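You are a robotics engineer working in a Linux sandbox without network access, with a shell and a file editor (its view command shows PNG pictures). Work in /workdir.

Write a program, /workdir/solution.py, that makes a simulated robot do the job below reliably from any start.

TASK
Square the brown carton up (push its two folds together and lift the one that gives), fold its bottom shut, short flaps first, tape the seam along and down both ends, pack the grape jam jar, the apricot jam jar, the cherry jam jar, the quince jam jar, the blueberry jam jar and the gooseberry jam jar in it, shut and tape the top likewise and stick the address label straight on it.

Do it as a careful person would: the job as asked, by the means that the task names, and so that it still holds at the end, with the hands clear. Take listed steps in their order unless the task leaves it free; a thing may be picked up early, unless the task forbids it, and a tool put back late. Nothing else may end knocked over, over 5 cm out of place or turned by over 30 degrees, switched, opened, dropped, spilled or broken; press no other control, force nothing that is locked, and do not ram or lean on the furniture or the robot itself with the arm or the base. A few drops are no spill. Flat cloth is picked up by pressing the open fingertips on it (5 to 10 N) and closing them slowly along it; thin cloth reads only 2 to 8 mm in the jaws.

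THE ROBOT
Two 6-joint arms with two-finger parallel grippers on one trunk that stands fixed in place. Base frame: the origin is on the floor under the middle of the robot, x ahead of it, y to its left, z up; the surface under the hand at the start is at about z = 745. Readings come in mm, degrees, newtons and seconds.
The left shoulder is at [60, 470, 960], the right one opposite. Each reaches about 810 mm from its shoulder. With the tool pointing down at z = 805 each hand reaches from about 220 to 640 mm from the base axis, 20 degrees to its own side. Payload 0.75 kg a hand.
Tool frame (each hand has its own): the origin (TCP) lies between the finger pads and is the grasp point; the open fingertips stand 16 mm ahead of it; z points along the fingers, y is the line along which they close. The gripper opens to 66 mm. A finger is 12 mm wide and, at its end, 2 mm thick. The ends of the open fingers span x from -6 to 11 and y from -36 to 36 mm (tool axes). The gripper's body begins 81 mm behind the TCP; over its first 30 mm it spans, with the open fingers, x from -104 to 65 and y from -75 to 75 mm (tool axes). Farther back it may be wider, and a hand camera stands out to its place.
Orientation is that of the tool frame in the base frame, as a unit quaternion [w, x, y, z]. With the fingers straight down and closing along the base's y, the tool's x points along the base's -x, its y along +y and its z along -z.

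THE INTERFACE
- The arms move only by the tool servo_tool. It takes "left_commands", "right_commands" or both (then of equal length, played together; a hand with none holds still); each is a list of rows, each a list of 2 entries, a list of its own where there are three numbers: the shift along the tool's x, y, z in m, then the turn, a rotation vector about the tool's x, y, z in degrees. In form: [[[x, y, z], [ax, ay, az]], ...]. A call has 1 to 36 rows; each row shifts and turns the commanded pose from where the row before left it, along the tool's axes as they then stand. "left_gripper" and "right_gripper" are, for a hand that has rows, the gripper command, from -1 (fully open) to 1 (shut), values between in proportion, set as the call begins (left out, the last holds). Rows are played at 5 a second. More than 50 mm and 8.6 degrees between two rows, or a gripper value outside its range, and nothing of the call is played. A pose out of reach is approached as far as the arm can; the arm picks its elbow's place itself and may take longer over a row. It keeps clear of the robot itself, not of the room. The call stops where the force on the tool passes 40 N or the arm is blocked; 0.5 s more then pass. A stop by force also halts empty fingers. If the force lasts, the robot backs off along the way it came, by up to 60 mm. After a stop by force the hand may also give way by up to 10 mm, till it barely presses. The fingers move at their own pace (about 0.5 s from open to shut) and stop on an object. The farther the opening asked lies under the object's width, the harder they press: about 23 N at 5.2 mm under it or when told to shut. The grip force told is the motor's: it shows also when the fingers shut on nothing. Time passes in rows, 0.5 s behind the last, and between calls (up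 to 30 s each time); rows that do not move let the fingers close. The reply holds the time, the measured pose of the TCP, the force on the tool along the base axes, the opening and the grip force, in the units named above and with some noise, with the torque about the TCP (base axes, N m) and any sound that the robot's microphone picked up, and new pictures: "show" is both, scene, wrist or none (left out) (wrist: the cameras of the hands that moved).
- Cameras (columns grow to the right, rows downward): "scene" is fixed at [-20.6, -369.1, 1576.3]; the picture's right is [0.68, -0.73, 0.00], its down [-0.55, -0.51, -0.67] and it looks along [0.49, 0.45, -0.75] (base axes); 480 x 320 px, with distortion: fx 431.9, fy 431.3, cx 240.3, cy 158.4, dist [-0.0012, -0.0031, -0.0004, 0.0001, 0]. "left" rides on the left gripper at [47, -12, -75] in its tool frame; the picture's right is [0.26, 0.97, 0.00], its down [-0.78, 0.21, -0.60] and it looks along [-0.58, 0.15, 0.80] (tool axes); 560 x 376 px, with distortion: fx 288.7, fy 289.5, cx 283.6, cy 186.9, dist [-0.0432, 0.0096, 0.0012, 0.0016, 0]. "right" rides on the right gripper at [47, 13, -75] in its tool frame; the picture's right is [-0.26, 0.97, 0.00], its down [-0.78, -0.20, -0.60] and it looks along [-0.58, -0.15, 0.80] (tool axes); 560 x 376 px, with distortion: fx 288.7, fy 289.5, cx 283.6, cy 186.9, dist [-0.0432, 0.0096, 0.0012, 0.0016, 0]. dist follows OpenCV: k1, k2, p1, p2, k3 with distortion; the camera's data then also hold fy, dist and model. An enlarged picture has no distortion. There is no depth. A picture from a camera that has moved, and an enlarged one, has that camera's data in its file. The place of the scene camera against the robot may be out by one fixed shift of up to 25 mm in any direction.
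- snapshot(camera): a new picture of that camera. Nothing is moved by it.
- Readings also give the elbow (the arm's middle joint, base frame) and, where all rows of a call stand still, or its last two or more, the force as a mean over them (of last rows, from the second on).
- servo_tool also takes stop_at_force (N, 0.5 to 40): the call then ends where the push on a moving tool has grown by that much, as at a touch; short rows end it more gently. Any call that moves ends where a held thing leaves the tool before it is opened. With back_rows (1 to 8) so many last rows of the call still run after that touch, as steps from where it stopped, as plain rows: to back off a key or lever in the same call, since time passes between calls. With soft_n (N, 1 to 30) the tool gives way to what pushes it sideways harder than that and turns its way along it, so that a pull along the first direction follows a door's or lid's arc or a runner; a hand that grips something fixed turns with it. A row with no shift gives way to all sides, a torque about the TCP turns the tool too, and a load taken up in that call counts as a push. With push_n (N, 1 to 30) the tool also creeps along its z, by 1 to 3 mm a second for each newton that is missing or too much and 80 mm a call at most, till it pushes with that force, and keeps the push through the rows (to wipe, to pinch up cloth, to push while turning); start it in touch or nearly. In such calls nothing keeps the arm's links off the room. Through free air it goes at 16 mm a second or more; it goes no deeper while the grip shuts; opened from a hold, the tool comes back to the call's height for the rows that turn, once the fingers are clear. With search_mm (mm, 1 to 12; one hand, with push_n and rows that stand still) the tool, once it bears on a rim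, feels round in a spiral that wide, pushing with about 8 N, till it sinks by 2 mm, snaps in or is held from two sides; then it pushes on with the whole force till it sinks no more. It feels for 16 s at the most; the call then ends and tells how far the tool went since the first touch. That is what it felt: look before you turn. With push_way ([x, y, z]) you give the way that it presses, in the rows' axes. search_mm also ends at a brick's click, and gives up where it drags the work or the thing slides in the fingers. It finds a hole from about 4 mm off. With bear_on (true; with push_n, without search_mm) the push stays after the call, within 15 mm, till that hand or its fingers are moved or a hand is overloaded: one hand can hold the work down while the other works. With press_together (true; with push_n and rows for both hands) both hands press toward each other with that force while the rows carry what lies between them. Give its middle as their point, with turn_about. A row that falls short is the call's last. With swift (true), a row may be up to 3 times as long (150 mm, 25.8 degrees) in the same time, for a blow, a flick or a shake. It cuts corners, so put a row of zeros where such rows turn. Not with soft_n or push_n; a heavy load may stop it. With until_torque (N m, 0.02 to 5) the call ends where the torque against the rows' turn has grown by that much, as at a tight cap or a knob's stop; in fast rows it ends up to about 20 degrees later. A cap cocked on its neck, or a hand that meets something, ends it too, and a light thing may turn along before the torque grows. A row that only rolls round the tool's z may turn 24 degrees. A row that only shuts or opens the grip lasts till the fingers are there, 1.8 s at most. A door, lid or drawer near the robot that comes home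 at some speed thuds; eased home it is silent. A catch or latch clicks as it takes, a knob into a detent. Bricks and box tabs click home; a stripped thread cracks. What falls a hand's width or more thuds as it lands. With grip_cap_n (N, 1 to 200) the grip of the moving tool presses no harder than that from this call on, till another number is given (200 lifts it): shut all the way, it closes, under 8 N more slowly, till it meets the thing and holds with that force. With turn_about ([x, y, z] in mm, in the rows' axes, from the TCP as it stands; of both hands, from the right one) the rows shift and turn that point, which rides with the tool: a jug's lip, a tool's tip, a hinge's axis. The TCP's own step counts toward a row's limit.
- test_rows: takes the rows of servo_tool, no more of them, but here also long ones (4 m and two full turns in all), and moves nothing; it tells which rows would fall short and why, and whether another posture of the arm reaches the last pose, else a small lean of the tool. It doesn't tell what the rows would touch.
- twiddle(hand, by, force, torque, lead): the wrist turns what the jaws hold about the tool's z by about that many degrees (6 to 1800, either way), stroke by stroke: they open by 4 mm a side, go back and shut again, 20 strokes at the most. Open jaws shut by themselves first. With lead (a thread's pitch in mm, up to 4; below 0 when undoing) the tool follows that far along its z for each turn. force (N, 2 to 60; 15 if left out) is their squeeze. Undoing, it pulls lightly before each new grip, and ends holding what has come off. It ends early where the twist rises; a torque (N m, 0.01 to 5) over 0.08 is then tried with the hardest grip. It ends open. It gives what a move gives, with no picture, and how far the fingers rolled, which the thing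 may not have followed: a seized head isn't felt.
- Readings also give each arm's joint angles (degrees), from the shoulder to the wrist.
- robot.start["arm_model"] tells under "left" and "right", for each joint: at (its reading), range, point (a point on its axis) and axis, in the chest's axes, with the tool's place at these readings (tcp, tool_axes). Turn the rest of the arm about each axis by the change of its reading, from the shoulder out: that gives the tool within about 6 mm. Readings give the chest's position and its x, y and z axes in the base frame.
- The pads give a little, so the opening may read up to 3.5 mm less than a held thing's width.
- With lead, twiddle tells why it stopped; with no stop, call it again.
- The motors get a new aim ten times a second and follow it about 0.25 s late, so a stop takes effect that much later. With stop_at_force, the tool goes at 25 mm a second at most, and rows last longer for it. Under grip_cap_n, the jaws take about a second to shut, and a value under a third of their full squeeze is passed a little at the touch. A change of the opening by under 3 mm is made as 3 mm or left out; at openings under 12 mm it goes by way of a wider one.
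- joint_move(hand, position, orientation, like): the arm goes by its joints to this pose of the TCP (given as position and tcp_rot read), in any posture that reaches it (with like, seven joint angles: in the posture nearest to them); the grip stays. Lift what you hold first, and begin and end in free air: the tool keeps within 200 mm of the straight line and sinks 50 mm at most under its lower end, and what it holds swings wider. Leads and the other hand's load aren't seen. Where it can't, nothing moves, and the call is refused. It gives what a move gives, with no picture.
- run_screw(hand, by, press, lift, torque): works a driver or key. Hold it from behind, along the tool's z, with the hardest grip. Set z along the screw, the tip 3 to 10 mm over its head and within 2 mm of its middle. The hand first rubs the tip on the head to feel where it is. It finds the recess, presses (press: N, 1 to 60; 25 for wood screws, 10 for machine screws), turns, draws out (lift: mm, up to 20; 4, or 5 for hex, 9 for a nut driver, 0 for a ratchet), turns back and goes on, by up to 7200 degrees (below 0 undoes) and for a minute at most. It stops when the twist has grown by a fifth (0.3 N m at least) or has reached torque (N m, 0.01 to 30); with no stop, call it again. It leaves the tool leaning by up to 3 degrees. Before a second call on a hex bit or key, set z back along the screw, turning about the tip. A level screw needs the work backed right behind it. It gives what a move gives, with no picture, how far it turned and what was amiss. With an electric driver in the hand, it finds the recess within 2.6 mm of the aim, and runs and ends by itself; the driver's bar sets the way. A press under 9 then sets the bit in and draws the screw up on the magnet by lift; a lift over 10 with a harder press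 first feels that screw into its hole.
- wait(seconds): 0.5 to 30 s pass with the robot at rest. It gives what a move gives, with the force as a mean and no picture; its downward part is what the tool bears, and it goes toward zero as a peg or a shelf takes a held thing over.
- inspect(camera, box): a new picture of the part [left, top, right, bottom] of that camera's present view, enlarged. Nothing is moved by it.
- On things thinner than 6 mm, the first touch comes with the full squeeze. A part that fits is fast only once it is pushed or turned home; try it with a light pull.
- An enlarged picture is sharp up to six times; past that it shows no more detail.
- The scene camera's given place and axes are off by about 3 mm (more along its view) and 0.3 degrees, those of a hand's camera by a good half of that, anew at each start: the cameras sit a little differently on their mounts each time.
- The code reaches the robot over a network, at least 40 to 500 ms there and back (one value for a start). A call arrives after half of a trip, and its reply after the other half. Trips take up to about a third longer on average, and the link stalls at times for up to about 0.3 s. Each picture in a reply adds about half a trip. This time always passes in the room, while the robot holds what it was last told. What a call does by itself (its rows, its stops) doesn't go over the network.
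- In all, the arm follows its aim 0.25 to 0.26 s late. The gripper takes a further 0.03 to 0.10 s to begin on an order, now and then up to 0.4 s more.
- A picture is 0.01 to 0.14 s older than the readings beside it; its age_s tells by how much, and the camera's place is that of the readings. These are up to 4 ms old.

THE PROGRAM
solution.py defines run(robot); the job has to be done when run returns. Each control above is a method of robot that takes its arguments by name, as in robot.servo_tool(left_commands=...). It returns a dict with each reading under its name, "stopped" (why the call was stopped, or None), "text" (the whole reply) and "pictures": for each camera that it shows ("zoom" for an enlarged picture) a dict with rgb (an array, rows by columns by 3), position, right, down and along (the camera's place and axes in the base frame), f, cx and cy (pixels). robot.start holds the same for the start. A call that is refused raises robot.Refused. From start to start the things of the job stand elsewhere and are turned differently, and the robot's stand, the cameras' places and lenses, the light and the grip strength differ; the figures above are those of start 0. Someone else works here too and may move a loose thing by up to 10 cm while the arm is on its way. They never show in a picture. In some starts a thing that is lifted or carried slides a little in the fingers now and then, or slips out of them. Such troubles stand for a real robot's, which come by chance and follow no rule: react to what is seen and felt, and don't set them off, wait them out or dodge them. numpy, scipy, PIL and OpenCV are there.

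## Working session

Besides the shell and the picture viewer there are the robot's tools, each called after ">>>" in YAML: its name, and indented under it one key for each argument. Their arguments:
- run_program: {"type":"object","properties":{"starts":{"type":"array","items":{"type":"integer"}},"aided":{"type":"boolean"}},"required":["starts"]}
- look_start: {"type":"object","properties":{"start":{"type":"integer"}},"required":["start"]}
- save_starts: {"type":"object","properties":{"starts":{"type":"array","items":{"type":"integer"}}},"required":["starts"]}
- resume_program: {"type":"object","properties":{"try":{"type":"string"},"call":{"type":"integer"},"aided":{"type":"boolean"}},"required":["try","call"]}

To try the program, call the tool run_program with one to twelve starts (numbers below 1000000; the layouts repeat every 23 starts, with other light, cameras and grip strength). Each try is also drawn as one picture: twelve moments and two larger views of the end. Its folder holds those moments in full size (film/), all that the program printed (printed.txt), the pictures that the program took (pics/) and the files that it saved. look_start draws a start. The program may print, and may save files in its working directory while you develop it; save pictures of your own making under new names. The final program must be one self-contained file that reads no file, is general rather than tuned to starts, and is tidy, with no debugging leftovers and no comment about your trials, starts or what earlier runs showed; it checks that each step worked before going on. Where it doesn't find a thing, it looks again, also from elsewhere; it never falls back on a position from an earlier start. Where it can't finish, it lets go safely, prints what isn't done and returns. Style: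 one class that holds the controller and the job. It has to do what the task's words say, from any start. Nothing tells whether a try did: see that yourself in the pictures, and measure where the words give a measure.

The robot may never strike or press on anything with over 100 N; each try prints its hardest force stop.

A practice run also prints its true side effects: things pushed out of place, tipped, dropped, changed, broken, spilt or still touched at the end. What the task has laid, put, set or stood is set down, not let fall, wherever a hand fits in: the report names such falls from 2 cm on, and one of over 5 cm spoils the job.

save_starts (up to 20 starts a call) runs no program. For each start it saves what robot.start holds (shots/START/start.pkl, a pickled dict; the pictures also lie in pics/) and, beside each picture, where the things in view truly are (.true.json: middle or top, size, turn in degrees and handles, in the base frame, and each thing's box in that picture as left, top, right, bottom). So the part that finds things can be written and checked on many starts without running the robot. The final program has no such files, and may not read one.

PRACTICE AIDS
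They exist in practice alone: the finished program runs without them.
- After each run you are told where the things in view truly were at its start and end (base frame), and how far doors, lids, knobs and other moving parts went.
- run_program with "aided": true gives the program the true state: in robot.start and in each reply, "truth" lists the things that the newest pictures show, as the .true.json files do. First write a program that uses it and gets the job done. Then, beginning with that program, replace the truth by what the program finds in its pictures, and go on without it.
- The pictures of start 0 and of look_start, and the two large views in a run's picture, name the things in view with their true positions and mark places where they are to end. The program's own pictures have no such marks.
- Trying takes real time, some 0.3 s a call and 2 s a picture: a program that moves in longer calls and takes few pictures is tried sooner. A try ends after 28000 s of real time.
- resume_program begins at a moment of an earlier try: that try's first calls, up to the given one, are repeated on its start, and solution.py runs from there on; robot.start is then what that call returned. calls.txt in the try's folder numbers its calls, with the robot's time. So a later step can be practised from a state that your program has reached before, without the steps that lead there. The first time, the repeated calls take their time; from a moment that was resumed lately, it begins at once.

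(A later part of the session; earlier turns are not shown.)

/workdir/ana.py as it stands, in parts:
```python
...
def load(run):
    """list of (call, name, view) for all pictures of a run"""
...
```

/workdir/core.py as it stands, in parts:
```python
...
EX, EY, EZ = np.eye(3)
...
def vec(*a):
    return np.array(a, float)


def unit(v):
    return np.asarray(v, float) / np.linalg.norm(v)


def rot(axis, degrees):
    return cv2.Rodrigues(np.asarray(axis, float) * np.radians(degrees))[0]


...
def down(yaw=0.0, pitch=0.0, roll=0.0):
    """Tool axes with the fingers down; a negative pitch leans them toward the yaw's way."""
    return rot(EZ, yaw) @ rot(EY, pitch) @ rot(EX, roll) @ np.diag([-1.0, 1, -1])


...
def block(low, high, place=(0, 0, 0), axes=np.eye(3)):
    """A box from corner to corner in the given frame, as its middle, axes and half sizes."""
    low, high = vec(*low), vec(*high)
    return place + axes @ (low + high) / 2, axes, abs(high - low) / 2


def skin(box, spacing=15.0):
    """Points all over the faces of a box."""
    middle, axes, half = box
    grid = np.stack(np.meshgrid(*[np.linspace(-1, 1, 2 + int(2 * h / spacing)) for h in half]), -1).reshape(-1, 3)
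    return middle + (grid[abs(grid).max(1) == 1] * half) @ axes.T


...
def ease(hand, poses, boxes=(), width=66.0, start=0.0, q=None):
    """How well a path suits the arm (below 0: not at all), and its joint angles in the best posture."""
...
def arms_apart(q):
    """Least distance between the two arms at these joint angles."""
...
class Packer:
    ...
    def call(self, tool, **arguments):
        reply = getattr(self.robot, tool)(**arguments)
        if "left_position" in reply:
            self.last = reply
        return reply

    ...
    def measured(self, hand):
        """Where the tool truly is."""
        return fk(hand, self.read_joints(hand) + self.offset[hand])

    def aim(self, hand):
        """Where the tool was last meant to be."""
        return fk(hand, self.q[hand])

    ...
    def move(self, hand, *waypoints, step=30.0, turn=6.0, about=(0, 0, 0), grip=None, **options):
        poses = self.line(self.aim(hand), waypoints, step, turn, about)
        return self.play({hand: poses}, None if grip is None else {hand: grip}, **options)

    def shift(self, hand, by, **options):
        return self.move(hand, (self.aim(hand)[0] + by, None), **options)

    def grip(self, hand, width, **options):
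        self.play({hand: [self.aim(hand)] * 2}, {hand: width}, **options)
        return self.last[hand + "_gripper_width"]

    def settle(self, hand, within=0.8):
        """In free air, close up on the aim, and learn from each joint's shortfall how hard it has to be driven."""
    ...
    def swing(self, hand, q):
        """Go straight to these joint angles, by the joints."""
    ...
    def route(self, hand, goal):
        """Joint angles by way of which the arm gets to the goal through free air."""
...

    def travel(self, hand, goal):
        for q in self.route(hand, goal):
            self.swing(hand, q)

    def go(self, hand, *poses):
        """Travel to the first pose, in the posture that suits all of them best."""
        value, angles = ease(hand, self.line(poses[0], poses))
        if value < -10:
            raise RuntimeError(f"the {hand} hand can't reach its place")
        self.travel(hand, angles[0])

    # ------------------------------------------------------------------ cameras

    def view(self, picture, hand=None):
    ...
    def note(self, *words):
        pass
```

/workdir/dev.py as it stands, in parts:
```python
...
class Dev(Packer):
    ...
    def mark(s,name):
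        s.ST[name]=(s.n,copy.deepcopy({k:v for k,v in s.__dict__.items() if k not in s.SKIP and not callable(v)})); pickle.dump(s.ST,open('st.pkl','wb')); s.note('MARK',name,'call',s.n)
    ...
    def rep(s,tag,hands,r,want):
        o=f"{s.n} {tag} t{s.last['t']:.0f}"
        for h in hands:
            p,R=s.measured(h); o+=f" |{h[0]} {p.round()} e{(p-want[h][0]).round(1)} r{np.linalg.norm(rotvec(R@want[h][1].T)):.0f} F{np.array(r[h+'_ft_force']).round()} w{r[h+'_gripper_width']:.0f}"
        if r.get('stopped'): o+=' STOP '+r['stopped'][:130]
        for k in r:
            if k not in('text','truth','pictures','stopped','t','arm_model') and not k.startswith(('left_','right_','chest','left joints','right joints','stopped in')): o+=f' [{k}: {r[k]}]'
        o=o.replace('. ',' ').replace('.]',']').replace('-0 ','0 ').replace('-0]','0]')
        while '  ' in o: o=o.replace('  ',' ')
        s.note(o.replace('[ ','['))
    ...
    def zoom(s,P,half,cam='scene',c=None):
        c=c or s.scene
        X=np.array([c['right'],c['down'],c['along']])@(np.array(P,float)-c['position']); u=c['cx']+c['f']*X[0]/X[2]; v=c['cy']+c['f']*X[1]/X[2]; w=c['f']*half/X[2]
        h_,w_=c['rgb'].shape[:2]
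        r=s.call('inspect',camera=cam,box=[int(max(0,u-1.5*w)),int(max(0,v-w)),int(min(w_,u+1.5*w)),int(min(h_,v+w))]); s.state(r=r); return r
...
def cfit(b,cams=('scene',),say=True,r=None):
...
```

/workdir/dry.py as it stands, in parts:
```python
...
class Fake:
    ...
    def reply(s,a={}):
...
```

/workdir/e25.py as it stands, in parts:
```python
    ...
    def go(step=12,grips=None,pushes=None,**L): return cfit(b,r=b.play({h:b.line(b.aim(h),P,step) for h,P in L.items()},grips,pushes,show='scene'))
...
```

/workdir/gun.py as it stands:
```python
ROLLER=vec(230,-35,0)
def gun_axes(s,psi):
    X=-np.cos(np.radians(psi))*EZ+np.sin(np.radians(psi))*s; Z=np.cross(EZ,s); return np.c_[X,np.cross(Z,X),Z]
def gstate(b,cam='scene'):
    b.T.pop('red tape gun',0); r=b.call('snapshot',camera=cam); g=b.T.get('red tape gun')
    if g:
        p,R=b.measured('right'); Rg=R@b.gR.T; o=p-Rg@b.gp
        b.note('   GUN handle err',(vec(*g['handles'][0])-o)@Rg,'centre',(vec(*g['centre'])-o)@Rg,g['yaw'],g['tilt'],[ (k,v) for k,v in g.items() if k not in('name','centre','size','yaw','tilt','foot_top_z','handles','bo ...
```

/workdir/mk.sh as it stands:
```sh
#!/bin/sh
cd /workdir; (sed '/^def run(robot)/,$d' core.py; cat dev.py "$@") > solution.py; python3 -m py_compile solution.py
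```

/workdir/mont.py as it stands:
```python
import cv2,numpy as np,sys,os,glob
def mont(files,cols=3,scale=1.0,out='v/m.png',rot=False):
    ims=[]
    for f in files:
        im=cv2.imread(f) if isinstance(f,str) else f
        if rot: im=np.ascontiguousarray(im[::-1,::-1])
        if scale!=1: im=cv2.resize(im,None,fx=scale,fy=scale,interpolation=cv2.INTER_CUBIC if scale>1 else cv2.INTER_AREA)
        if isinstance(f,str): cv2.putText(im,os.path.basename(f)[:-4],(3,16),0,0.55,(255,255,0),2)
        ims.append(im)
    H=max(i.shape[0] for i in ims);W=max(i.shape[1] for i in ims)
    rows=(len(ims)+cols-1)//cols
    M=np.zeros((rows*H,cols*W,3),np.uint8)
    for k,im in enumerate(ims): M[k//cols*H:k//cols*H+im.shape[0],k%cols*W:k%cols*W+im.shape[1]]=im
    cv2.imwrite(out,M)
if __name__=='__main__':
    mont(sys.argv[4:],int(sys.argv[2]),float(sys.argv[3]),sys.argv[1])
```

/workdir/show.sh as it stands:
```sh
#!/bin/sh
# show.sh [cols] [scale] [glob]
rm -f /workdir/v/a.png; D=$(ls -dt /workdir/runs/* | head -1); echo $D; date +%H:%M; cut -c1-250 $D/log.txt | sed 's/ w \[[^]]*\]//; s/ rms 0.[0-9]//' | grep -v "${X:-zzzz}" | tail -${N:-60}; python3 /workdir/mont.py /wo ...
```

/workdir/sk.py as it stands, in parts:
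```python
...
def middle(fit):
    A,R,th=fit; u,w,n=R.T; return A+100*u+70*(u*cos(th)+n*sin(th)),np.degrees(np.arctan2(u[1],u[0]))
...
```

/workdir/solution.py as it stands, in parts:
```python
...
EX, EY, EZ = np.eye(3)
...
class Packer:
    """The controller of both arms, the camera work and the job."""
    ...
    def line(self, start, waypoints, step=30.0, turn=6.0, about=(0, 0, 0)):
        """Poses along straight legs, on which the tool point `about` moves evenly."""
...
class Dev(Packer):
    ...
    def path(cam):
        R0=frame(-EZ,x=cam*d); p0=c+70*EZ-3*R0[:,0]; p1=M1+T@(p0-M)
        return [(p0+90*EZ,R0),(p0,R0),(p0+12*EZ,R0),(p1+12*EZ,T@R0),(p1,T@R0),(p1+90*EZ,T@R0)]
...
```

View /workdir/v/b.png

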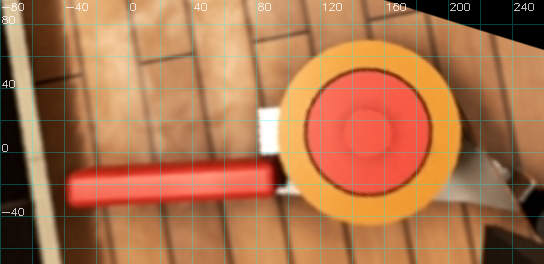

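View /workdir/v/a.png

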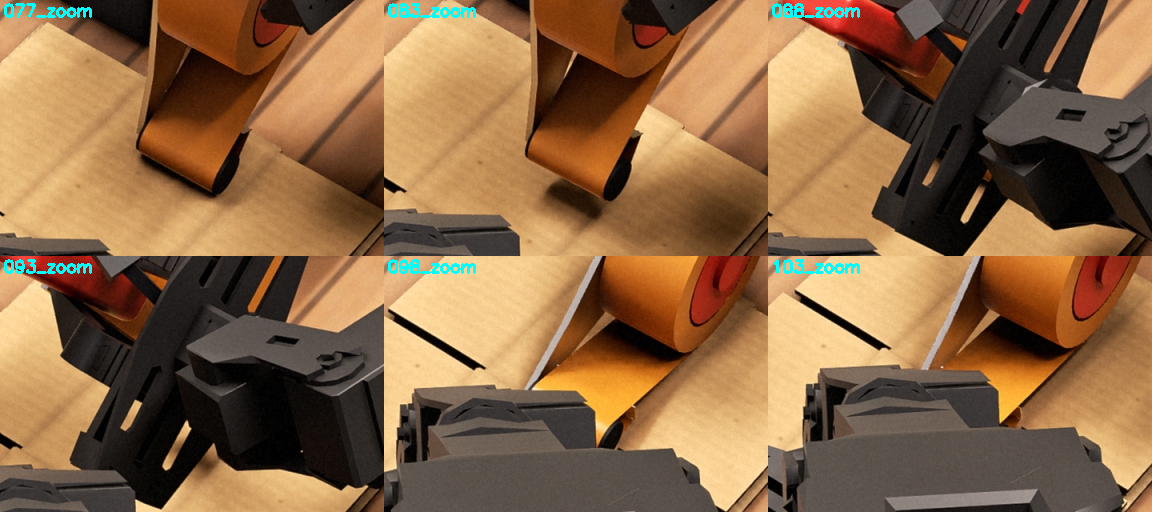

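```bash
cd /workdir && cat >> gun.py <<'E'
def gun_pose(b,P,Rg): return P+Rg@(b.gp-ROLLER),Rg@b.gR
def take_gun(b,G,yaw,pitch=30,x=45):
    Rg=rot(EZ,yaw); b.gp=vec(x,0,-4); b.gR=down(0,-pitch); b.G=G,yaw
    p,R=G+Rg@b.gp,Rg@b.gR
    b.go('right',(p-70*R[:,2],R),(p,R)); b.move('right',(p-35*R[:,2],R),grip=50); b.settle('right',1.5); b.move('right',(p,R),step=10); b.note(b.grip('right',0))
    b.load['right']=(0.45,b.gR.T@(vec(120,10,0)-b.gp))
    b.held['right']=(np.concatenate([skin(block((70,-47,-29),(243,78,29)),30),skin(block((-65,-11,-15),(70,11,15)),40)])-b.gp)@b.gR
    b.shift('right',30*EZ,step=6); b.shift('right',110*EZ); gstate(b,'right')
E
cat > e26.py <<'E'
RESUME=('061_start4','c')
def job(b):
    M,u=b.M,b.u; cfit(b); M=middle(b.fit)[0]-3.5*EZ; b.M=M
    b.extra=[block((-104,-74,-120),(104,74,54),M,rot(EZ,-30))]
    take_gun(b,vec(268,-425,774),-7)
    at=lambda a,z,psi:gun_pose(b,M+a*u+(52+z)*EZ,gun_axes(-u,psi))
    for psi in (-70,-50,-20,0,20,35,50,65): b.note(psi,[round(ease('right',[at(a,z,psi)])[0]) for a,z in((120,-50),(100,12),(-100,12),(-120,-50))])
    b.go('right',at(100,70,15),at(120,-50,35),at(0,12,-10),at(-120,-50,-50)); gstate(b,'right'); gstate(b); b.mark('a')
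    Z=lambda:b.zoom(M+60*EZ+60*u,100)
    b.move('right',at(85,25,0),step=10); Z()
    b.move('right',at(85,10,0),step=3,pushes={'right':np.r_[-10*EZ,b.gR.T@(ROLLER-b.gp)]}); Z()
    b.move('right',at(45,10,0),step=6); Z(); gstate(b,'right')
    b.move('right',at(5,10,0),step=6); Z()
    b.move('right',at(0,45,0),step=6,pushes={'right':0*EZ}); Z(); gstate(b,'right'); b.note(b.last['text'][-300:])
E
./mk.sh sk.py gun.py e26.py && python3 dry.py
```

```text
         ~~~~~^^^
  File "/workdir/solution.py", line 820, in job
RuntimeError: the right hand can't reach its place

0.0 ; -70 [65, 76, 31, 14] ; -50 [52, 56, 58, 46] ; -20 [2, 24, 64, 56] ; 0 [22, 36, 33, 18] ; 20 [56, 62, 19, -1] ; 35 [61, 72, 32, 26] ; 50 [40, 55, 55, 55] ; 65 [18, 36, 71, 57] ; 
```

```bash
cd /workdir && cat > /tmp/g1.py <<'E'
import sys; sys.path.insert(0,'/workdir')
from solution import *
class B: pass
b=B(); 
for M,yaw in ((vec(327,42,860),-30),(vec(345,0,790),-30),(vec(345,0,860),0)):
  u=rot(EZ,yaw)@EX
  for pitch in (0,30,45,55):
    b.gp=vec(45,0,-4); b.gR=down(0,-pitch)
    at=lambda a,z,psi:gun_pose(b,M+a*u+(52+z)*EZ,gun_axes(-u,psi))
    P=[at(120,-50,45),at(115,10,20),at(0,12,-10),at(-115,12,-30),at(-120,-50,-50)]
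    L=Packer.line(None,P[0],P,10,2); v,Q=ease('right',L)
    print(M,yaw,pitch,round(v),None if Q is None else (Q.min(0).round(),Q.max(0).round()))
E
python3 /tmp/g1.py
```

```text
[327.  42. 860.] -30 0 -127 (array([ 27.,  10.,  91., 133.,  26., -90.]), array([ 95.,  37., 106., 233.,  51.,  78.]))
[327.  42. 860.] -30 30 -108 (array([ 22.,  10.,  64., -76.,  22., 126.]), array([100.,  41.,  88.,  79.,  61., 223.]))
[327.  42. 860.] -30 45 -72 (array([ 21.,  16.,  36., -62.,  48., 145.]), array([100.,  53.,  71.,  61.,  80., 205.]))
[327.  42. 860.] -30 55 -999 None
[345.   0. 790.] -30 0 -102 (array([ 21.,  13.,  93., 133.,  41., -75.]), array([ 93.,  46., 118., 220.,  59.,  74.]))
[345.   0. 790.] -30 30 -148 (array([ 17.,   8.,  72., -87.,   8., 111.]), array([ 99.,  48., 103.,  82.,  59., 243.]))
[345.   0. 790.] -30 45 -110 (array([ 17.,  12.,  53., -68.,  33., 133.]), array([ 99.,  54.,  90.,  63.,  72., 224.]))
[345.   0. 790.] -30 55 -90 (array([ 17.,  16.,  29., -59.,  49., 144.]), array([ 99.,  65.,  80.,  55.,  86., 214.]))
[345.   0. 860.] 0 0 -999 None
[345.   0. 860.] 0 30 -999 None
[345.   0. 860.] 0 45 -999 None
[345.   0. 860.] 0 55 -999 None
```

```bash
cd /workdir && python3 - <<'E'
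import pickle
m=pickle.load(open('shots/4/start.pkl','rb'))['arm_model']['right']
print([j['range'] for j in m['joints']] if isinstance(m,dict) and 'joints' in m else m)
s=open('gun.py').read().replace("pitch=30,x=45","pitch=0,x=48").replace("b.gR=down(0,-pitch)","b.gR=down(180,pitch)")
open('gun.py','w').write(s)
E
sed -i '/for psi in/d' e26.py; ./mk.sh sk.py gun.py e26.py && python3 dry.py
```

```text
{'at': [66.26, 47.85, 0.0, 35.72, 0.09, 97.81, 65.7], 'range': [[-175.0, 175.0], [-104.0, 70.0], [0.0, 0.0], [2.0, 178.0], [-175.0, 175.0], [-105.0, 126.0], [-175.0, 175.0]], 'point': [[60.0, -470.0, -48.0], [60.0, -470.0, 0.0], [60.0, -470.0, 0.0], [165.6, -229.8, 157.2], [245.6, -47.9, 179.6], [285.6, 43.1, 190.8], [284.4, 40.8, 86.1]], 'axis': [[0.0, 0.0, 1.0], [-0.9154, 0.4025, 0.0], [0.0, 0.0, 0.0], [-0.9154, 0.4025, 0.0], [0.4, 0.9096, 0.1121], [-0.9155, 0.4024, 0.0015], [-0.011, -0.0213, -0.9997]], 'slides': [False, False, False, False, False, False, False], 'tcp': [283.5, 38.8, -8.9], 'tool_axes': [[-0.9999, -0.0091, 0.0104], [-0.0093, 0.9997, -0.0212], [-0.0102, -0.0213, -0.9997]]}
dry ok
0.0 ;  ; 
```

>>> resume_program:
  try: "061_start4"
  call: 143
  aided: true

```text
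start 4: the program ran to its end; ended at 353 s after 9 calls; force stops 0; side effects: jam carton back bottom is still touched; jam carton front bottom is still touched; jam tape gun is still touched; picture: runs/062_start4/film.png
truly, at the start (base frame, mm): grape jam jar middle [544.0, 383.0, 783.0], turned 126.0 degrees; brown carton inside top [317.0, -5.0, 818.0], turned 0.0 degrees; apricot jam jar middle [503.0, 463.0, 783.0], turned 104.0 degrees; cherry jam jar middle [467.0, 342.0, 783.0], turned 138.0 degrees; quince jam jar middle [425.0, 422.0, 783.0], turned 113.0 degrees; blueberry jam jar middle [389.0, 301.0, 783.0], turned 118.0 degrees; gooseberry jam jar middle [347.0, 381.0, 783.0], turned 130.0 degrees; address label middle [443.0, -176.0, 820.0], turned -87.0 degrees; brown carton left wall middle [286.0, 37.0, 753.0], turned to 2.0 degrees (shut 90.0, open 0.0); brown carton left bottom flap middle [287.0, -43.0, 753.0], turned to 0.0 degrees (shut 90.0, open 0.0); brown carton left top flap middle [286.0, 116.0, 753.0], turned to 0.0 degrees (shut 90.0, open 0.0); brown carton front bottom flap middle [317.0, -47.0, 747.0], turned to 0.0 degrees (shut 90.0, open 0.0); brown carton front top flap middle [316.0, 121.0, 747.0], turned to 0.0 degrees (shut 90.0, open 0.0); brown carton back wall middle [456.0, 38.0, 756.0], turned to 178.0 degrees (shut 90.0, open 0.0); brown carton back bottom flap middle [457.0, -46.0, 756.0], turned to 0.0 degrees (shut 90.0, open 0.0); brown carton back top flap middle [456.0, 121.0, 756.0], turned to 0.0 degrees (shut 90.0, open 0.0)
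truly, at the end (base frame, mm): brown carton middle [292.0, -20.0, 864.0], turned -30.0 degrees; grape jam jar middle [544.0, 383.0, 783.0], turned 126.0 degrees; brown carton inside top [327.0, 42.0, 906.0], turned -30.0 degrees; apricot jam jar middle [503.0, 463.0, 783.0], turned 104.0 degrees; cherry jam jar middle [467.0, 342.0, 783.0], turned 138.0 degrees; quince jam jar middle [425.0, 422.0, 783.0], turned 113.0 degrees; blueberry jam jar middle [389.0, 301.0, 783.0], turned 118.0 degrees; gooseberry jam jar middle [347.0, 381.0, 783.0], turned 130.0 degrees; address label middle [443.0, -176.0, 820.0], turned -87.0 degrees; brown carton left bottom flap middle [271.0, 73.0, 908.0], turned to 89.6 degrees (shut 90.0, open 0.0); brown carton left wall middle [240.0, 92.0, 864.0], turned to 88.4 degrees (shut 90.0, open 0.0); red tape gun middle [358.0, -413.0, 886.0], turned -6.0 degrees; brown carton front bottom flap middle [309.0, 11.0, 913.0], turned to 89.1 degrees (shut 90.0, open 0.0); brown carton back bottom flap middle [348.0, 72.0, 913.0], turned to 89.4 degrees (shut 90.0, open 0.0); brown carton back wall middle [366.0, 103.0, 864.0], turned to 91.6 degrees (shut 90.0, open 0.0); brown carton left top flap middle [239.0, 92.0, 784.0], turned to -1.3 degrees (shut 90.0, open 0.0)
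truly, parts that move: brown carton left wall turns from 90 (shut) to 0 (open) degrees: 2 at the start, 2 to 88.4 on the way, 88.4 at the end; brown carton left bottom flap turns from 90 (shut) to 0 (open) degrees: 0 at the start, 0 to 90.8 on the way, 89.6 at the end; brown carton left top flap turns from 90 (shut) to 0 (open) degrees: 0 at the start, -1.3 to 0 on the way, -1.3 at the end; brown carton front bottom flap turns from 90 (shut) to 0 (open) degrees: 0 at the start, -1.5 to 90 on the way, 89.1 at the end; brown carton front top flap turns from 90 (shut) to 0 (open) degrees: 0 at the start, 0 to 3.6 on the way, 3.6 at the end; brown carton back wall turns from 90 (shut) to 0 (open) degrees: 178 at the start, 91.6 to 178 on the way, 91.6 at the end; brown carton back bottom flap turns from 90 (shut) to 0 (open) degrees: 0 at the start, 0 to 90 on the way, 89.4 at the end; brown carton back top flap turns from 90 (shut) to 0 (open) degrees: 0 at the start, -0.7 to 2.2 on the way, 0.1 at the end
EXC
```

```bash
cd /workdir && N=40 ./show.sh 3 0.9
```

```text
/workdir/runs/062_start4
04:05
   FIT A [205.5  31.  864. ] u [-29.6  -0.1] th 88.5 kb=90 fb=89 lb=90 lt=-1 rb=90 
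145 swing t341 |r [319 -429 843] e[2.9 1.9 2.6] r0 F[0 2 4] w66
146 play t343 |r [316 -430 804] e[0.3 1 -0.6] r0 F[4 2 -3] w50
147 play t345 |r [318 -430 770] e[1.9 1 0.4] r0 F[3 1 1] w50
148 play t347 |r [317 -431 770] e[1.7 -0.1 0.4] r0 F[2 0 0] w22
21.6
149 play t350 |r [313 -431 799] e[-2.8 -0.1 -0.8] r1 F[-2 -1 -4] w22
150 play t352 |r [314 -431 908] e[-2.1 -0.5 -1.9] r1 F[0 -1 -7] w22
   GUN handle err [21.4  3.9 37.7] centre [ 90.   23.9 -26.6] -6.0 44 [] []
Traceback (most recent call last):
  File "solution.py", line 638, in run
    try: job(b)
         ~~~^^^
  File "solution.py", line 819, in job
    b.go('right',at(100,70,15),at(120,-50,35),at(0,12,-10),at(-120,-50,-50)); gstate(b,'right'); gstate(b); b.mark('a')
    ~~~~^^^^^^^^^^^^^^^^^^^^^^^^^^^^^^^^^^^^^^^^^^^^^^^^^^^^^^^^^^^^^^^^^^^^
  File "solution.py", line 441, in go
    self.travel(hand, angles[0])
    ~~~~~~~~~~~^^^^^^^^^^^^^^^^^
  File "solution.py", line 434, in travel
    self.swing(hand, q)
    ~~~~~~~~~~^^^^^^^^^
  File "solution.py", line 603, in swing
    r=super().swing(h,q); s.rep('swing',[h],r,{h:fk(h,q)});
  File "solution.py", line 383, in swing
    reply = self.call("joint_move", hand=hand, position=position.tolist(), orientation=[w, x, y, z],
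  File "solution.py", line 581, in call
    r=super().call(tool,**a); s.n+=1; s.absorb(r)
  File "solution.py", line 260, in call
    reply = getattr(self.robot, tool)(**arguments)
Refused: it found no way there; nothing moved
```

View /workdir/v/a.png

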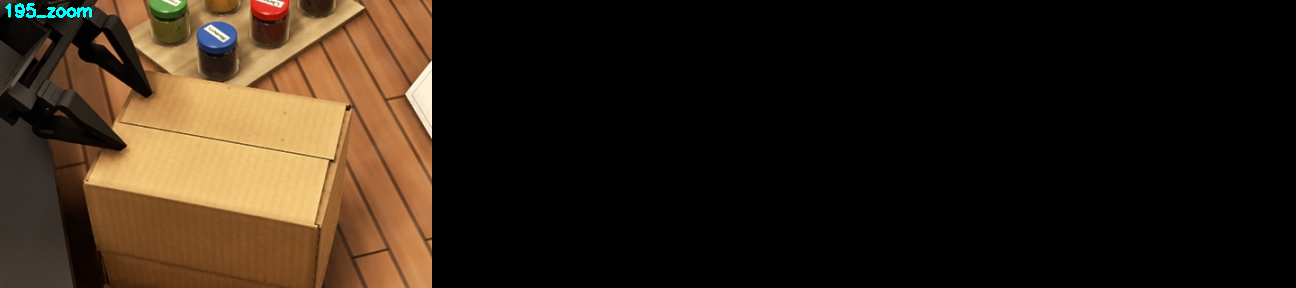

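```bash
cd /workdir
python3 - <<'E'
s=open('core.py').read()
old=s[s.index("    def travel(self"):s.index("    def go(self")]
new='''    def travel(self, hand, goal):
        """Go through free air to these joint angles; a leg that is refused is halved."""
        legs = self.route(hand, goal)
        while legs:
            try:
                self.swing(hand, legs[0])
                legs.pop(0)
            except self.robot.Refused:
                if abs(legs[0] - self.q[hand]).max() < 8:
                    raise RuntimeError(f"the {hand} arm finds no free way") from None
                legs.insert(0, (legs[0] + self.q[hand]) / 2)

'''
open('core.py','w').write(s.replace(old,new))
s=open('gun.py').read().replace("pitch=0,x=48","pitch=34,x=42").replace("b.gR=down(180,pitch)","b.gR=down(0,-pitch)")
s+='''    g=b.T.get('red tape gun')
    if g:
        p,R=b.measured('right'); H=(vec(*g['handles'][0])-p)@R; C=(vec(*g['centre'])-p)@R; d=b.gR@(C-H)
        droop=np.degrees(np.arctan2(-d[2],d[0])); b.gR=down(0,-pitch-droop); b.gp=-b.gR@H; b.note('droop',droop,b.gp,d)
'''
open('gun.py','w').write(s)
E
cat > e26.py <<'E'
RESUME=('061_start4','c')
def job(b):
    M,u=b.M,b.u; cfit(b); M=middle(b.fit)[0]-3.5*EZ; b.M=M
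    b.extra=[block((-104,-74,-120),(104,74,54),M,rot(EZ,-30))]
    take_gun(b,vec(268,-425,774),-7); b.mark('g')
    at=lambda a,z,psi:gun_pose(b,M+a*u+(52+z)*EZ,gun_axes(-u,psi))
    for psi in (-50,-35,-20,-10,0,10,20,35,50): b.note(psi,[(lambda e:(round(e[0]),e[1] is not None and round(e[1][0,5])))(ease('right',[at(a,z,psi)])) for a,z in((120,-50),(100,12),(-100,12),(-120,-50))])
    ps=-25
    b.go('right',at(85,70,ps),at(85,0,ps),at(0,12,ps)); gstate(b,'right'); gstate(b); b.mark('a')
    Z=lambda:b.zoom(M+60*EZ+60*u,100)
    b.move('right',at(85,25,ps),step=10); Z()
    b.move('right',at(85,10,ps),step=3,pushes={'right':np.r_[-10*EZ,b.gR.T@(ROLLER-b.gp)]}); Z()
    b.move('right',at(55,10,ps),step=6); Z(); gstate(b,'right')
    b.move('right',at(25,10,ps),step=6); Z()
    b.move('right',at(20,45,ps),step=6,pushes={'right':0*EZ}); Z(); gstate(b,'right'); b.note(b.last['text'][-300:])
E
./mk.sh sk.py gun.py e26.py && python3 dry.py
```

```text
dry ok
0.0 ; -50 [(58, -128), (66, 36), (51, 29), (41, -143)] ; -35 [(33, -139), (48, 24), (69, 33), (63, -137)] ; -20 [(16, 7), (22, 2), (69, 33), (65, -134)] ; -10 [(19, 157), (6, 166), (46, 30), (47, -135)] ; 0 [(32, 139), (31, 153), (24, -157), (29, -143)] ; 10 [(48, 131), (53, -34), (-3, -171), (12, -163)] ; 20 [(64, 129), (72, -38), (32, -10), (11, 159)] ; 35 [(58, 130), (68, -40), (42, 144), (31, 123)] ; 50 [(36, 134), (50, 142), (61, 130), (58, 114)] ;  ; 
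```

>>> resume_program:
  try: "061_start4"
  call: 143
  aided: true

```text
start 4: the program ran to its end; ended at 380 s after 27 calls; force stops 0; side effects: jam carton back bottom is still touched; jam carton front bottom is still touched; jam tape gun is still touched; picture: runs/063_start4/film.png
truly, at the start (base frame, mm): grape jam jar middle [544.0, 383.0, 783.0], turned 126.0 degrees; brown carton inside top [317.0, -5.0, 818.0], turned 0.0 degrees; apricot jam jar middle [503.0, 463.0, 783.0], turned 104.0 degrees; cherry jam jar middle [467.0, 342.0, 783.0], turned 138.0 degrees; quince jam jar middle [425.0, 422.0, 783.0], turned 113.0 degrees; blueberry jam jar middle [389.0, 301.0, 783.0], turned 118.0 degrees; gooseberry jam jar middle [347.0, 381.0, 783.0], turned 130.0 degrees; address label middle [443.0, -176.0, 820.0], turned -87.0 degrees; brown carton left wall middle [286.0, 37.0, 753.0], turned to 2.0 degrees (shut 90.0, open 0.0); brown carton left bottom flap middle [287.0, -43.0, 753.0], turned to 0.0 degrees (shut 90.0, open 0.0); brown carton left top flap middle [286.0, 116.0, 753.0], turned to 0.0 degrees (shut 90.0, open 0.0); brown carton front bottom flap middle [317.0, -47.0, 747.0], turned to 0.0 degrees (shut 90.0, open 0.0); brown carton front top flap middle [316.0, 121.0, 747.0], turned to 0.0 degrees (shut 90.0, open 0.0); brown carton back wall middle [456.0, 38.0, 756.0], turned to 178.0 degrees (shut 90.0, open 0.0); brown carton back bottom flap middle [457.0, -46.0, 756.0], turned to 0.0 degrees (shut 90.0, open 0.0); brown carton back top flap middle [456.0, 121.0, 756.0], turned to 0.0 degrees (shut 90.0, open 0.0)
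truly, at the end (base frame, mm): brown carton middle [292.0, -19.0, 864.0], turned -30.0 degrees; grape jam jar middle [544.0, 383.0, 783.0], turned 126.0 degrees; brown carton inside top [327.0, 43.0, 906.0], turned -30.0 degrees; blueberry jam jar middle [389.0, 301.0, 783.0], turned 118.0 degrees; gooseberry jam jar middle [347.0, 381.0, 783.0], turned 130.0 degrees; address label middle [443.0, -176.0, 820.0], turned -87.0 degrees; brown carton left bottom flap middle [271.0, 74.0, 908.0], turned to 89.7 degrees (shut 90.0, open 0.0); brown carton left wall middle [241.0, 93.0, 864.0], turned to 88.4 degrees (shut 90.0, open 0.0); red tape gun middle [324.0, 44.0, 1111.0], turned -28.0 degrees; brown carton front bottom flap middle [310.0, 12.0, 912.0], turned to 90.1 degrees (shut 90.0, open 0.0); brown carton back bottom flap middle [349.0, 73.0, 912.0], turned to 90.1 degrees (shut 90.0, open 0.0); brown carton back wall middle [366.0, 104.0, 864.0], turned to 91.6 degrees (shut 90.0, open 0.0); brown carton left top flap middle [240.0, 93.0, 784.0], turned to -1.3 degrees (shut 90.0, open 0.0); brown carton right bottom flap middle [387.0, 10.0, 908.0], turned to 89.7 degrees (shut 90.0, open 0.0); brown carton front top flap middle [293.0, -18.0, 780.0], turned to 2.6 degrees (shut 90.0, open 0.0); brown carton right wall middle [418.0, -8.0, 864.0], turned to 88.4 degrees (shut 90.0, open 0.0)
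truly, parts that move: brown carton left wall turns from 90 (shut) to 0 (open) degrees: 2 at the start, 2 to 88.4 on the way, 88.4 at the end; brown carton left bottom flap turns from 90 (shut) to 0 (open) degrees: 0 at the start, 0 to 89.7 on the way, 89.7 at the end; brown carton left top flap turns from 90 (shut) to 0 (open) degrees: 0 at the start, -1.3 to 0 on the way, -1.3 at the end; brown carton front bottom flap turns from 90 (shut) to 0 (open) degrees: 0 at the start, 0 to 90.1 on the way, 90.1 at the end; brown carton front top flap turns from 90 (shut) to 0 (open) degrees: 0 at the start, 0 to 2.6 on the way, 2.6 at the end; brown carton back wall turns from 90 (shut) to 0 (open) degrees: 178 at the start, 91.6 to 178 on the way, 91.6 at the end; brown carton back bottom flap turns from 90 (shut) to 0 (open) degrees: 0 at the start, 0 to 90.1 on the way, 90.1 at the end; brown carton back top flap turns from 90 (shut) to 0 (open) degrees: 0 at the start, 0 to 0 on the way, 0 at the end
```

```bash
cd /workdir && X='^-\?[0-9]* \[(' N=40 K=6 ./show.sh 3 0.9
```

```text
/workdir/runs/063_start4
04:08
   FIT A [205.5  31.  864. ] u [-29.6  -0.1] th 88.5 kb=90 fb=89 lb=90 lt=-1 rb=90 
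145 swing t340 |r [273 -425 828] e[2 0.5 -0.2] r0 F[6 3 -2] w66
146 play t342 |r [288 -428 797] e[-2.4 -0.5 -2.2] r1 F[-1 2 -8] w50
147 play t344 |r [292 -426 801] e[1.7 1.8 1.9] r1 F[-2 0 5] w50
148 play t346 |r [291 -429 800] e[0.3 -0.8 0.5] r0 F[1 1 -2] w50
149 play t348 |r [310 -430 769] e[-0.1 0.4 -0.7] r0 F[-1 2 -1] w50
150 play t350 |r [310 -430 769] e[-0.1 -0.2 -0.7] r0 F[0 1 0] w22
22.0
151 play t353 |r [311 -429 801] e[1.1 1.4 0.7] r0 F[2 0 -4] w22
152 play t355 |r [308 -432 909] e[-1.9 -1.6 -1.4] r0 F[-6 -1 -4] w22
   GUN handle err [1.4 4.  4.3] centre [93.9 22.9 -2.3] -5.0 4 [] []
droop 4.060058630075908 [41.  -4.  -5.4] [92.5 18.9 -6.6]
MARK g call 153
154 swing t359 |r [420 -218 1052] e[-1.7 -3.3 -1.3] r0 F[-5 -8 -6] w22
155 swing t361 |r [358 26 1168] e[-1.8 -3.1 1.2] r1 F[-5 -12 -10] w22
   GUN handle err [-14.7  -7.4  -0.1] centre [78.9  9.6 -4. ] -25.0 91 [] []
   GUN handle err [-14.7  -7.4  -0.1] centre [78.  10.1 -4. ] -25.0 91 [] []
MARK a call 157
158 play t365 |r [361 29 1122] e[0.6 -0.8 0.9] r0 F[0 -1 -4] w22
   STATE  carton:[292, -20, 864] y-30.0 t90 kbf=89.3 fbf=88.9 inside:[327, 42, 906] y-30.0 tNone lbf=89.6 ltf=-1.3 lw=88.4 rbf=89.6 pe gun:[384, 14, 1095] y-25.0 t91
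160 play t368 |r [361 29 1104] e[0.7 -0.7 -2.9] r1 F[-1 -4 0] w22 [heard: rip]
   STATE  carton:[292, -19, 864] y-30.0 t90 kbf=89.9 fbf=90 inside:[328, 43, 906] y-30.0 tNone lbf=89.7 ltf=-1.3 lw=88.4 rbf=89.7 pe gun:[384, 13, 1076] y-27.0 t91
162 play t371 |r [338 42 1103] e[3.9 -2.9 -3.3] r1 F[1 1 3] w22 [heard: rip]
   STATE  carton:[292, -19, 864] y-30.0 t90 kbf=90.1 fbf=90.1 inside:[327, 43, 906] y-30.0 tNone lbf=89.7 ltf=-1.3 lw=88.4 rbf=89.7 pe gun:[361, 25, 1075] y-28.0 t90
   GUN handle err [-15.3  -7.5  -0.8] centre [78.6  9.7 -3.2] -28.0 90 [] []
165 play t375 |r [312 57 1103] e[3.5 -2.8 -4.1] r1 F[-1 -7 -2] w22 [heard: rip]
   STATE  carton:[292, -19, 864] y-30.0 t90 kbf=90.1 fbf=90.1 inside:[327, 43, 906] y-30.0 tNone lbf=89.7 ltf=-1.3 lw=88.4 rbf=89.7 pe gun:[335, 40, 1075] y-28.0 t90
167 play t378 |r [301 61 1139] e[-2.7 -1.2 -2.6] r1 F[-3 -8 -10] w22
   STATE  carton:[292, -19, 864] y-30.0 t90 kbf=90.1 fbf=90.1 inside:[327, 43, 906] y-30.0 tNone lbf=89.7 ltf=-1.3 lw=88.4 rbf=89.7 pe gun:[324, 44, 1111] y-28.0 t90
   GUN handle err [-15.4  -7.2   0.1] centre [78.2 10.  -2.5] -28.0 90 [] []
r_width: 21.6
right_grasp_force: 33.1
right_joint angles: [76.8, 15.2, 0.0, 70.5, 141.1, -51.7, 11.5]
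right_elbow: [90.9, -336.9, 1234.0]
right joints allow a turn about the tool's z of: [160.0, -180.0]
chest position: [0.1, 0.0, 960.0]
chest axes: [[1.0, 0.0, 0.0], [0.0, 1.0, 0.0], [0.0, 0.0, 1.0]]
```

View /workdir/v/a.png

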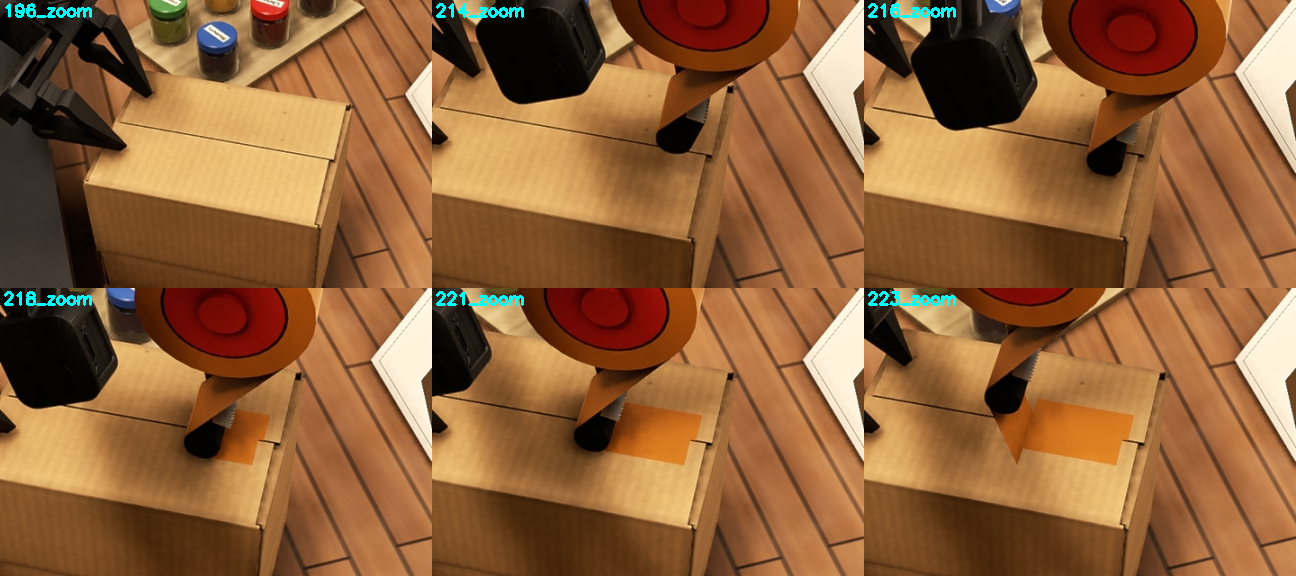

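```bash
cd /workdir
cat > /tmp/g1.py <<'E'
import sys; sys.path.insert(0,'/workdir')
from solution import *
class B: pass
b=B(); b.gp=vec(41,0,-5); b.gR=down(0,-38)
for z in (860,790):
 for M in (vec(327,42,z),vec(345,0,z),vec(300,-50,z),vec(380,60,z)):
  for yaw in (-20,-30,-45,-60):
    u=rot(EZ,yaw)@EX; o=[]
    for p0 in (-20,-10,0,10):
      at=lambda a,z,psi:gun_pose(b,M+a*u+(52+z)*EZ,gun_axes(-u,psi))
      P=[at(120,-50,p0),at(115,10,p0),at(0,12,-20),at(-115,12,-35),at(-120,-55,-50),at(-120,-55,-25)]
      L=Packer.line(None,P[0],P,20,4); v,Q=ease('right',L); o.append((round(v),None if Q is None else int(Q[0,4]<0)))
    print(M,yaw,o)
E
python3 /tmp/g1.py
```

```text
[327.  42. 860.] -20 [(-108, 0), (-108, 0), (-108, 0), (-108, 0)]
[327.  42. 860.] -30 [(14, 1), (-103, 0), (-103, 0), (-103, 0)]
[327.  42. 860.] -45 [(-999, None), (-999, None), (-999, None), (-999, None)]
[327.  42. 860.] -60 [(-999, None), (-999, None), (-999, None), (-999, None)]
[345.   0. 860.] -20 [(-119, 0), (-119, 0), (-119, 0), (-119, 0)]
[345.   0. 860.] -30 [(1, 1), (-113, 0), (-113, 0), (-113, 0)]
[345.   0. 860.] -45 [(-999, None), (-999, None), (-999, None), (-999, None)]
[345.   0. 860.] -60 [(-999, None), (-999, None), (-999, None), (-999, None)]
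[300. -50. 860.] -20 [(-132, 0), (-132, 0), (-132, 0), (-132, 0)]
[300. -50. 860.] -30 [(6, 1), (-130, 0), (-130, 0), (-130, 0)]
[300. -50. 860.] -45 [(32, 0), (17, 1), (-133, 0), (-133, 0)]
[300. -50. 860.] -60 [(-999, None), (-999, None), (-999, None), (-999, None)]
[380.  60. 860.] -20 [(-99, 0), (-99, 0), (-99, 0), (-999, None)]
[380.  60. 860.] -30 [(0, 1), (-88, 0), (-88, 0), (-88, 0)]
[380.  60. 860.] -45 [(-999, None), (-999, None), (-999, None), (-999, None)]
[380.  60. 860.] -60 [(-999, None), (-999, None), (-999, None), (-999, None)]
[327.  42. 790.] -20 [(-135, 0), (-135, 0), (-135, 0), (-135, 0)]
[327.  42. 790.] -30 [(9, 1), (-129, 0), (-129, 0), (-129, 0)]
[327.  42. 790.] -45 [(-999, None), (-999, None), (-999, None), (-999, None)]
[327.  42. 790.] -60 [(-999, None), (-999, None), (-999, None), (-999, None)]
[345.   0. 790.] -20 [(-149, 0), (-149, 0), (-149, 0), (-149, 0)]
[345.   0. 790.] -30 [(0, 1), (-140, 0), (-140, 0), (-140, 0)]
[345.   0. 790.] -45 [(-999, None), (-999, None), (-999, None), (-999, None)]
[345.   0. 790.] -60 [(-999, None), (-999, None), (-999, None), (-999, None)]
[300. -50. 790.] -20 [(-164, 0), (-164, 0), (-164, 0), (-164, 0)]
[300. -50. 790.] -30 [(-6, 1), (-159, 0), (-159, 0), (-159, 0)]
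[300. -50. 790.] -45 [(25, 0), (4, 0), (-155, 0), (-155, 0)]
[300. -50. 790.] -60 [(-999, None), (-999, None), (-999, None), (-999, None)]
[380.  60. 790.] -20 [(-125, 0), (-125, 0), (-125, 0), (-125, 0)]
[380.  60. 790.] -30 [(10, 1), (-113, 0), (-113, 0), (-113, 0)]
[380.  60. 790.] -45 [(-999, None), (-999, None), (-999, None), (-999, None)]
[380.  60. 790.] -60 [(-999, None), (-999, None), (-999, None), (-999, None)]
```

```bash
cd /workdir && cat >> gun.py <<'E'
def roller(b,r,M,u):
    g=[t for t in r.get('truth') or [] if t['name']=='red tape gun']
    if not g: return
    g=g[0]; H,C=vec(*g['handles'][0]),vec(*g['centre']); Z=b.measured('right')[1]@b.gR.T@EZ; d=unit(C-H); Z=unit(Z-d*(d@Z))
    X=rot(Z,-10.4)@d; P=C+137*X-52*np.cross(Z,X); v=np.cross(EZ,u); A=np.c_[u,v,EZ]
    p,R=b.measured('right'); P0=p+R@b.gR.T@(ROLLER-b.gp)
    b.note('      ROLLER',((P-M)@A).round(),'vs model',((P-P0)@A).round(),'psi',round(np.degrees(np.arctan2(-X@u,-X[2]))),'side',round(np.degrees(np.arcsin(X@v)))); return P-P0
E
cat > e27.py <<'E'
RESUME=('063_start4','a')
def job(b):
    u=b.u; cfit(b); M=middle(b.fit)[0]; T=M+52*EZ; v=np.cross(EZ,u); b.e=vec(0,0,10)
    at=lambda a,z,psi:gun_pose(b,T+a*u+z*EZ-b.e,gun_axes(-u,psi))
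    def mv(*L,step=6,F=None,pic=None,fix=False,**k):
        r=b.move('right',*[at(*a) for a in L],step=step,turn=3,about=b.gR.T@(ROLLER-b.gp),pushes=None if F is None else {'right':np.r_[F,b.gR.T@(ROLLER-b.gp)]},**k)
        r=b.zoom(T+L[-1][0]*u*0.8-10*EZ,95) if pic else b.call('snapshot',camera='scene'); e=roller(b,r,T,u)
        if fix and e is not None: b.e=e
    mv((135,30,-20),(135,-45,-20),step=15,fix=True)
    mv((118,-45,-20),step=3); mv((108,-45,-20),step=3,pic=1)
    mv((108,-20,-20),(108,0,-20),pic=1); mv((106,6,-20),(100,9,-20),(60,9,-22),F=-5*EZ,pic=1)
    mv((0,9,-25),pic=1); b.note(arms_apart(b.q)); b.mark('b')
    b.move('left',(b.aim('left')[0]+40*EZ,None),pushes={'left':0*EZ},step=8); b.zoom(T,130); b.mark('c')
E
./mk.sh sk.py gun.py e27.py && python3 dry.py
```

```text
dry ok
      ROLLER [72.  6. 78.] vs model [-63.   6. 133.] psi -25 side 2 ;       ROLLER [72.  6. 78.] vs model [-109.   12.  256.] psi -25 side 2 ;       ROLLER [72.  6. 78.] vs model [-99.  12. 256.] psi -25 side 2 ;       ROLLER [72.  6. 78.] vs model [-99.  12. 211.] psi -25 side 2 ;       ROLLER [72.  6. 78.] vs model [-51.  12. 202.] psi -25 side 2 ;       ROLLER [72.  6. 78.] vs model [  9.  12. 202.] psi -25 side 2 ; 36.48177585980882 ; 
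```

>>> resume_program:
  try: "063_start4"
  call: 157
  aided: true

```text
start 4: the program ran to its end; ended at 389 s after 15 calls; force stops 0; side effects: jam tape gun is still touched; picture: runs/064_start4/film.png
truly, at the start (base frame, mm): grape jam jar middle [544.0, 383.0, 783.0], turned 126.0 degrees; brown carton inside top [317.0, -5.0, 818.0], turned 0.0 degrees; apricot jam jar middle [503.0, 463.0, 783.0], turned 104.0 degrees; cherry jam jar middle [467.0, 342.0, 783.0], turned 138.0 degrees; quince jam jar middle [425.0, 422.0, 783.0], turned 113.0 degrees; blueberry jam jar middle [389.0, 301.0, 783.0], turned 118.0 degrees; gooseberry jam jar middle [347.0, 381.0, 783.0], turned 130.0 degrees; address label middle [443.0, -176.0, 820.0], turned -87.0 degrees; brown carton left wall middle [286.0, 37.0, 753.0], turned to 2.0 degrees (shut 90.0, open 0.0); brown carton left bottom flap middle [287.0, -43.0, 753.0], turned to 0.0 degrees (shut 90.0, open 0.0); brown carton left top flap middle [286.0, 116.0, 753.0], turned to 0.0 degrees (shut 90.0, open 0.0); brown carton front bottom flap middle [317.0, -47.0, 747.0], turned to 0.0 degrees (shut 90.0, open 0.0); brown carton front top flap middle [316.0, 121.0, 747.0], turned to 0.0 degrees (shut 90.0, open 0.0); brown carton back wall middle [456.0, 38.0, 756.0], turned to 178.0 degrees (shut 90.0, open 0.0); brown carton back bottom flap middle [457.0, -46.0, 756.0], turned to 0.0 degrees (shut 90.0, open 0.0); brown carton back top flap middle [456.0, 121.0, 756.0], turned to 0.0 degrees (shut 90.0, open 0.0)
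truly, at the end (base frame, mm): brown carton middle [280.0, -11.0, 864.0], turned -29.0 degrees; grape jam jar middle [544.0, 383.0, 783.0], turned 126.0 degrees; brown carton inside top [315.0, 51.0, 906.0], turned -29.0 degrees; apricot jam jar middle [503.0, 463.0, 783.0], turned 104.0 degrees; gooseberry jam jar middle [347.0, 381.0, 783.0], turned 130.0 degrees; address label middle [443.0, -176.0, 820.0], turned -87.0 degrees; brown carton left bottom flap middle [259.0, 81.0, 908.0], turned to 90.0 degrees (shut 90.0, open 0.0); red tape gun middle [316.0, 37.0, 1073.0], turned -27.0 degrees; brown carton front bottom flap middle [298.0, 20.0, 912.0], turned to 90.3 degrees (shut 90.0, open 0.0); brown carton back bottom flap middle [338.0, 80.0, 912.0], turned to 90.3 degrees (shut 90.0, open 0.0); brown carton left wall middle [229.0, 100.0, 864.0], turned to 87.7 degrees (shut 90.0, open 0.0); brown carton back wall middle [355.0, 112.0, 864.0], turned to 92.3 degrees (shut 90.0, open 0.0); brown carton right bottom flap middle [376.0, 19.0, 908.0], turned to 90.0 degrees (shut 90.0, open 0.0); brown carton left top flap middle [228.0, 100.0, 784.0], turned to -1.2 degrees (shut 90.0, open 0.0); brown carton right wall middle [407.0, 1.0, 864.0], turned to 87.7 degrees (shut 90.0, open 0.0); brown carton front top flap middle [281.0, -11.0, 780.0], turned to 1.0 degrees (shut 90.0, open 0.0)
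truly, parts that move: brown carton left wall turns from 90 (shut) to 0 (open) degrees: 2 at the start, 2 to 88.6 on the way, 87.7 at the end; brown carton left bottom flap turns from 90 (shut) to 0 (open) degrees: 0 at the start, 0 to 90 on the way, 90 at the end; brown carton left top flap turns from 90 (shut) to 0 (open) degrees: 0 at the start, -1.3 to 0 on the way, -1.2 at the end; brown carton front bottom flap turns from 90 (shut) to 0 (open) degrees: 0 at the start, 0 to 90.3 on the way, 90.3 at the end; brown carton front top flap turns from 90 (shut) to 0 (open) degrees: 0 at the start, 0 to 3.4 on the way, 1 at the end; brown carton back wall turns from 90 (shut) to 0 (open) degrees: 178 at the start, 91.4 to 178 on the way, 92.3 at the end; brown carton back bottom flap turns from 90 (shut) to 0 (open) degrees: 0 at the start, 0 to 90.3 on the way, 90.3 at the end; brown carton back top flap turns from 90 (shut) to 0 (open) degrees: 0 at the start, 0 to 0 on the way, 0 at the end
```

```bash
cd /workdir && N=40 K=5 ./show.sh 3 0.9 | sed 's/inside.*lbf/lbf/'
```

```text
/workdir/runs/064_start4
04:11
   FIT A [205.6  30.9 864. ] u [-29.6  -0.1] th 88.5 kb=89 fb=89 ft=3 lb=90 lt=-1 rb=90 
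159 play t366 |r [420 -5 1052] e[2.9 -1.1 2.9] r1 F[4 4 0] w22
      ROLLER [125.  14. -41.] vs model [-12.  12.  11.] psi -20 side 3
161 play t369 |r [408 -12 1042] e[1 0 -6.2] r1 F[4 6 -6] w22
      ROLLER [118.  -1. -51.] vs model [-12.  13.  11.] psi -19 side 2
163 play t372 |r [406 -12 1042] e[7.9 -4.9 -6.1] r1 F[5 6 -4] w22
   STATE  carton:[292, -20, 864] y-30.0 t90 kbf=89.3 fbf=88.9 lbf=89.6 lw=88.4 rbf=89.6 rw=88.4 pe gun:[429, -25, 1011] y-28.0 t90
      ROLLER [119.  -4. -51.] vs model [-12.  12.  10.] psi -20 side 1
165 play t376 |r [402 -10 1083] e[3.2 -2.6 -10.3] r1 F[4 4 -4] w22
   STATE  carton:[291, -20, 864] y-30.0 t90 kbf=89.2 fbf=88.8 ftf=3.4 lbf=89.6 lw=88.6 rbf=89.6 pe gun:[424, -23, 1053] y-27.0 t90
      ROLLER [114.  -5.  -9.] vs model [-10.  11.  12.] psi -21 side 1
167 play t380 |r [373 5 1093] e[21.9 -15.8 -7.4] r3 F[4 -6 -4] w22 [heard: rip]
   STATE  carton:[283, -15, 871] y-30.0 t90 kbf=90 fbf=89.6 lbf=89.7 lw=88.6 rbf=89.7 pe gun:[397, -12, 1065] y-30.0 t90
      ROLLER [ 98. -11.   3.] vs model [-6. 10. 11.] psi -25 side 0
169 play t385 |r [287 57 1100] e[-3.9 1.1 1.3] r1 F[-1 -2 -1] w23 [heard: snap, rip]
   STATE  carton:[280, -11, 864] y-29.0 t90 kbf=90.3 fbf=90.3 lbf=90 ltf=-1.2 lw=87.7 rbf=90 pe gun:[315, 38, 1073] y-27.0 t89
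      ROLLER [14. -4. 13.] vs model [ 4.  8. 13.] psi -30 side 3
14.746573852560877
MARK b call 170
171 play t388 |l [256 84 970] e[-1 -0.8 0.9] r0 F[-1 -1 -1] w66
   STATE  carton:[280, -11, 864] y-29.0 t90 kbf=90.3 fbf=90.3 lbf=90 ltf=-1.2 lw=87.7 rbf=90 pe gun:[316, 37, 1073] y-27.0 t89
MARK c call 172
```

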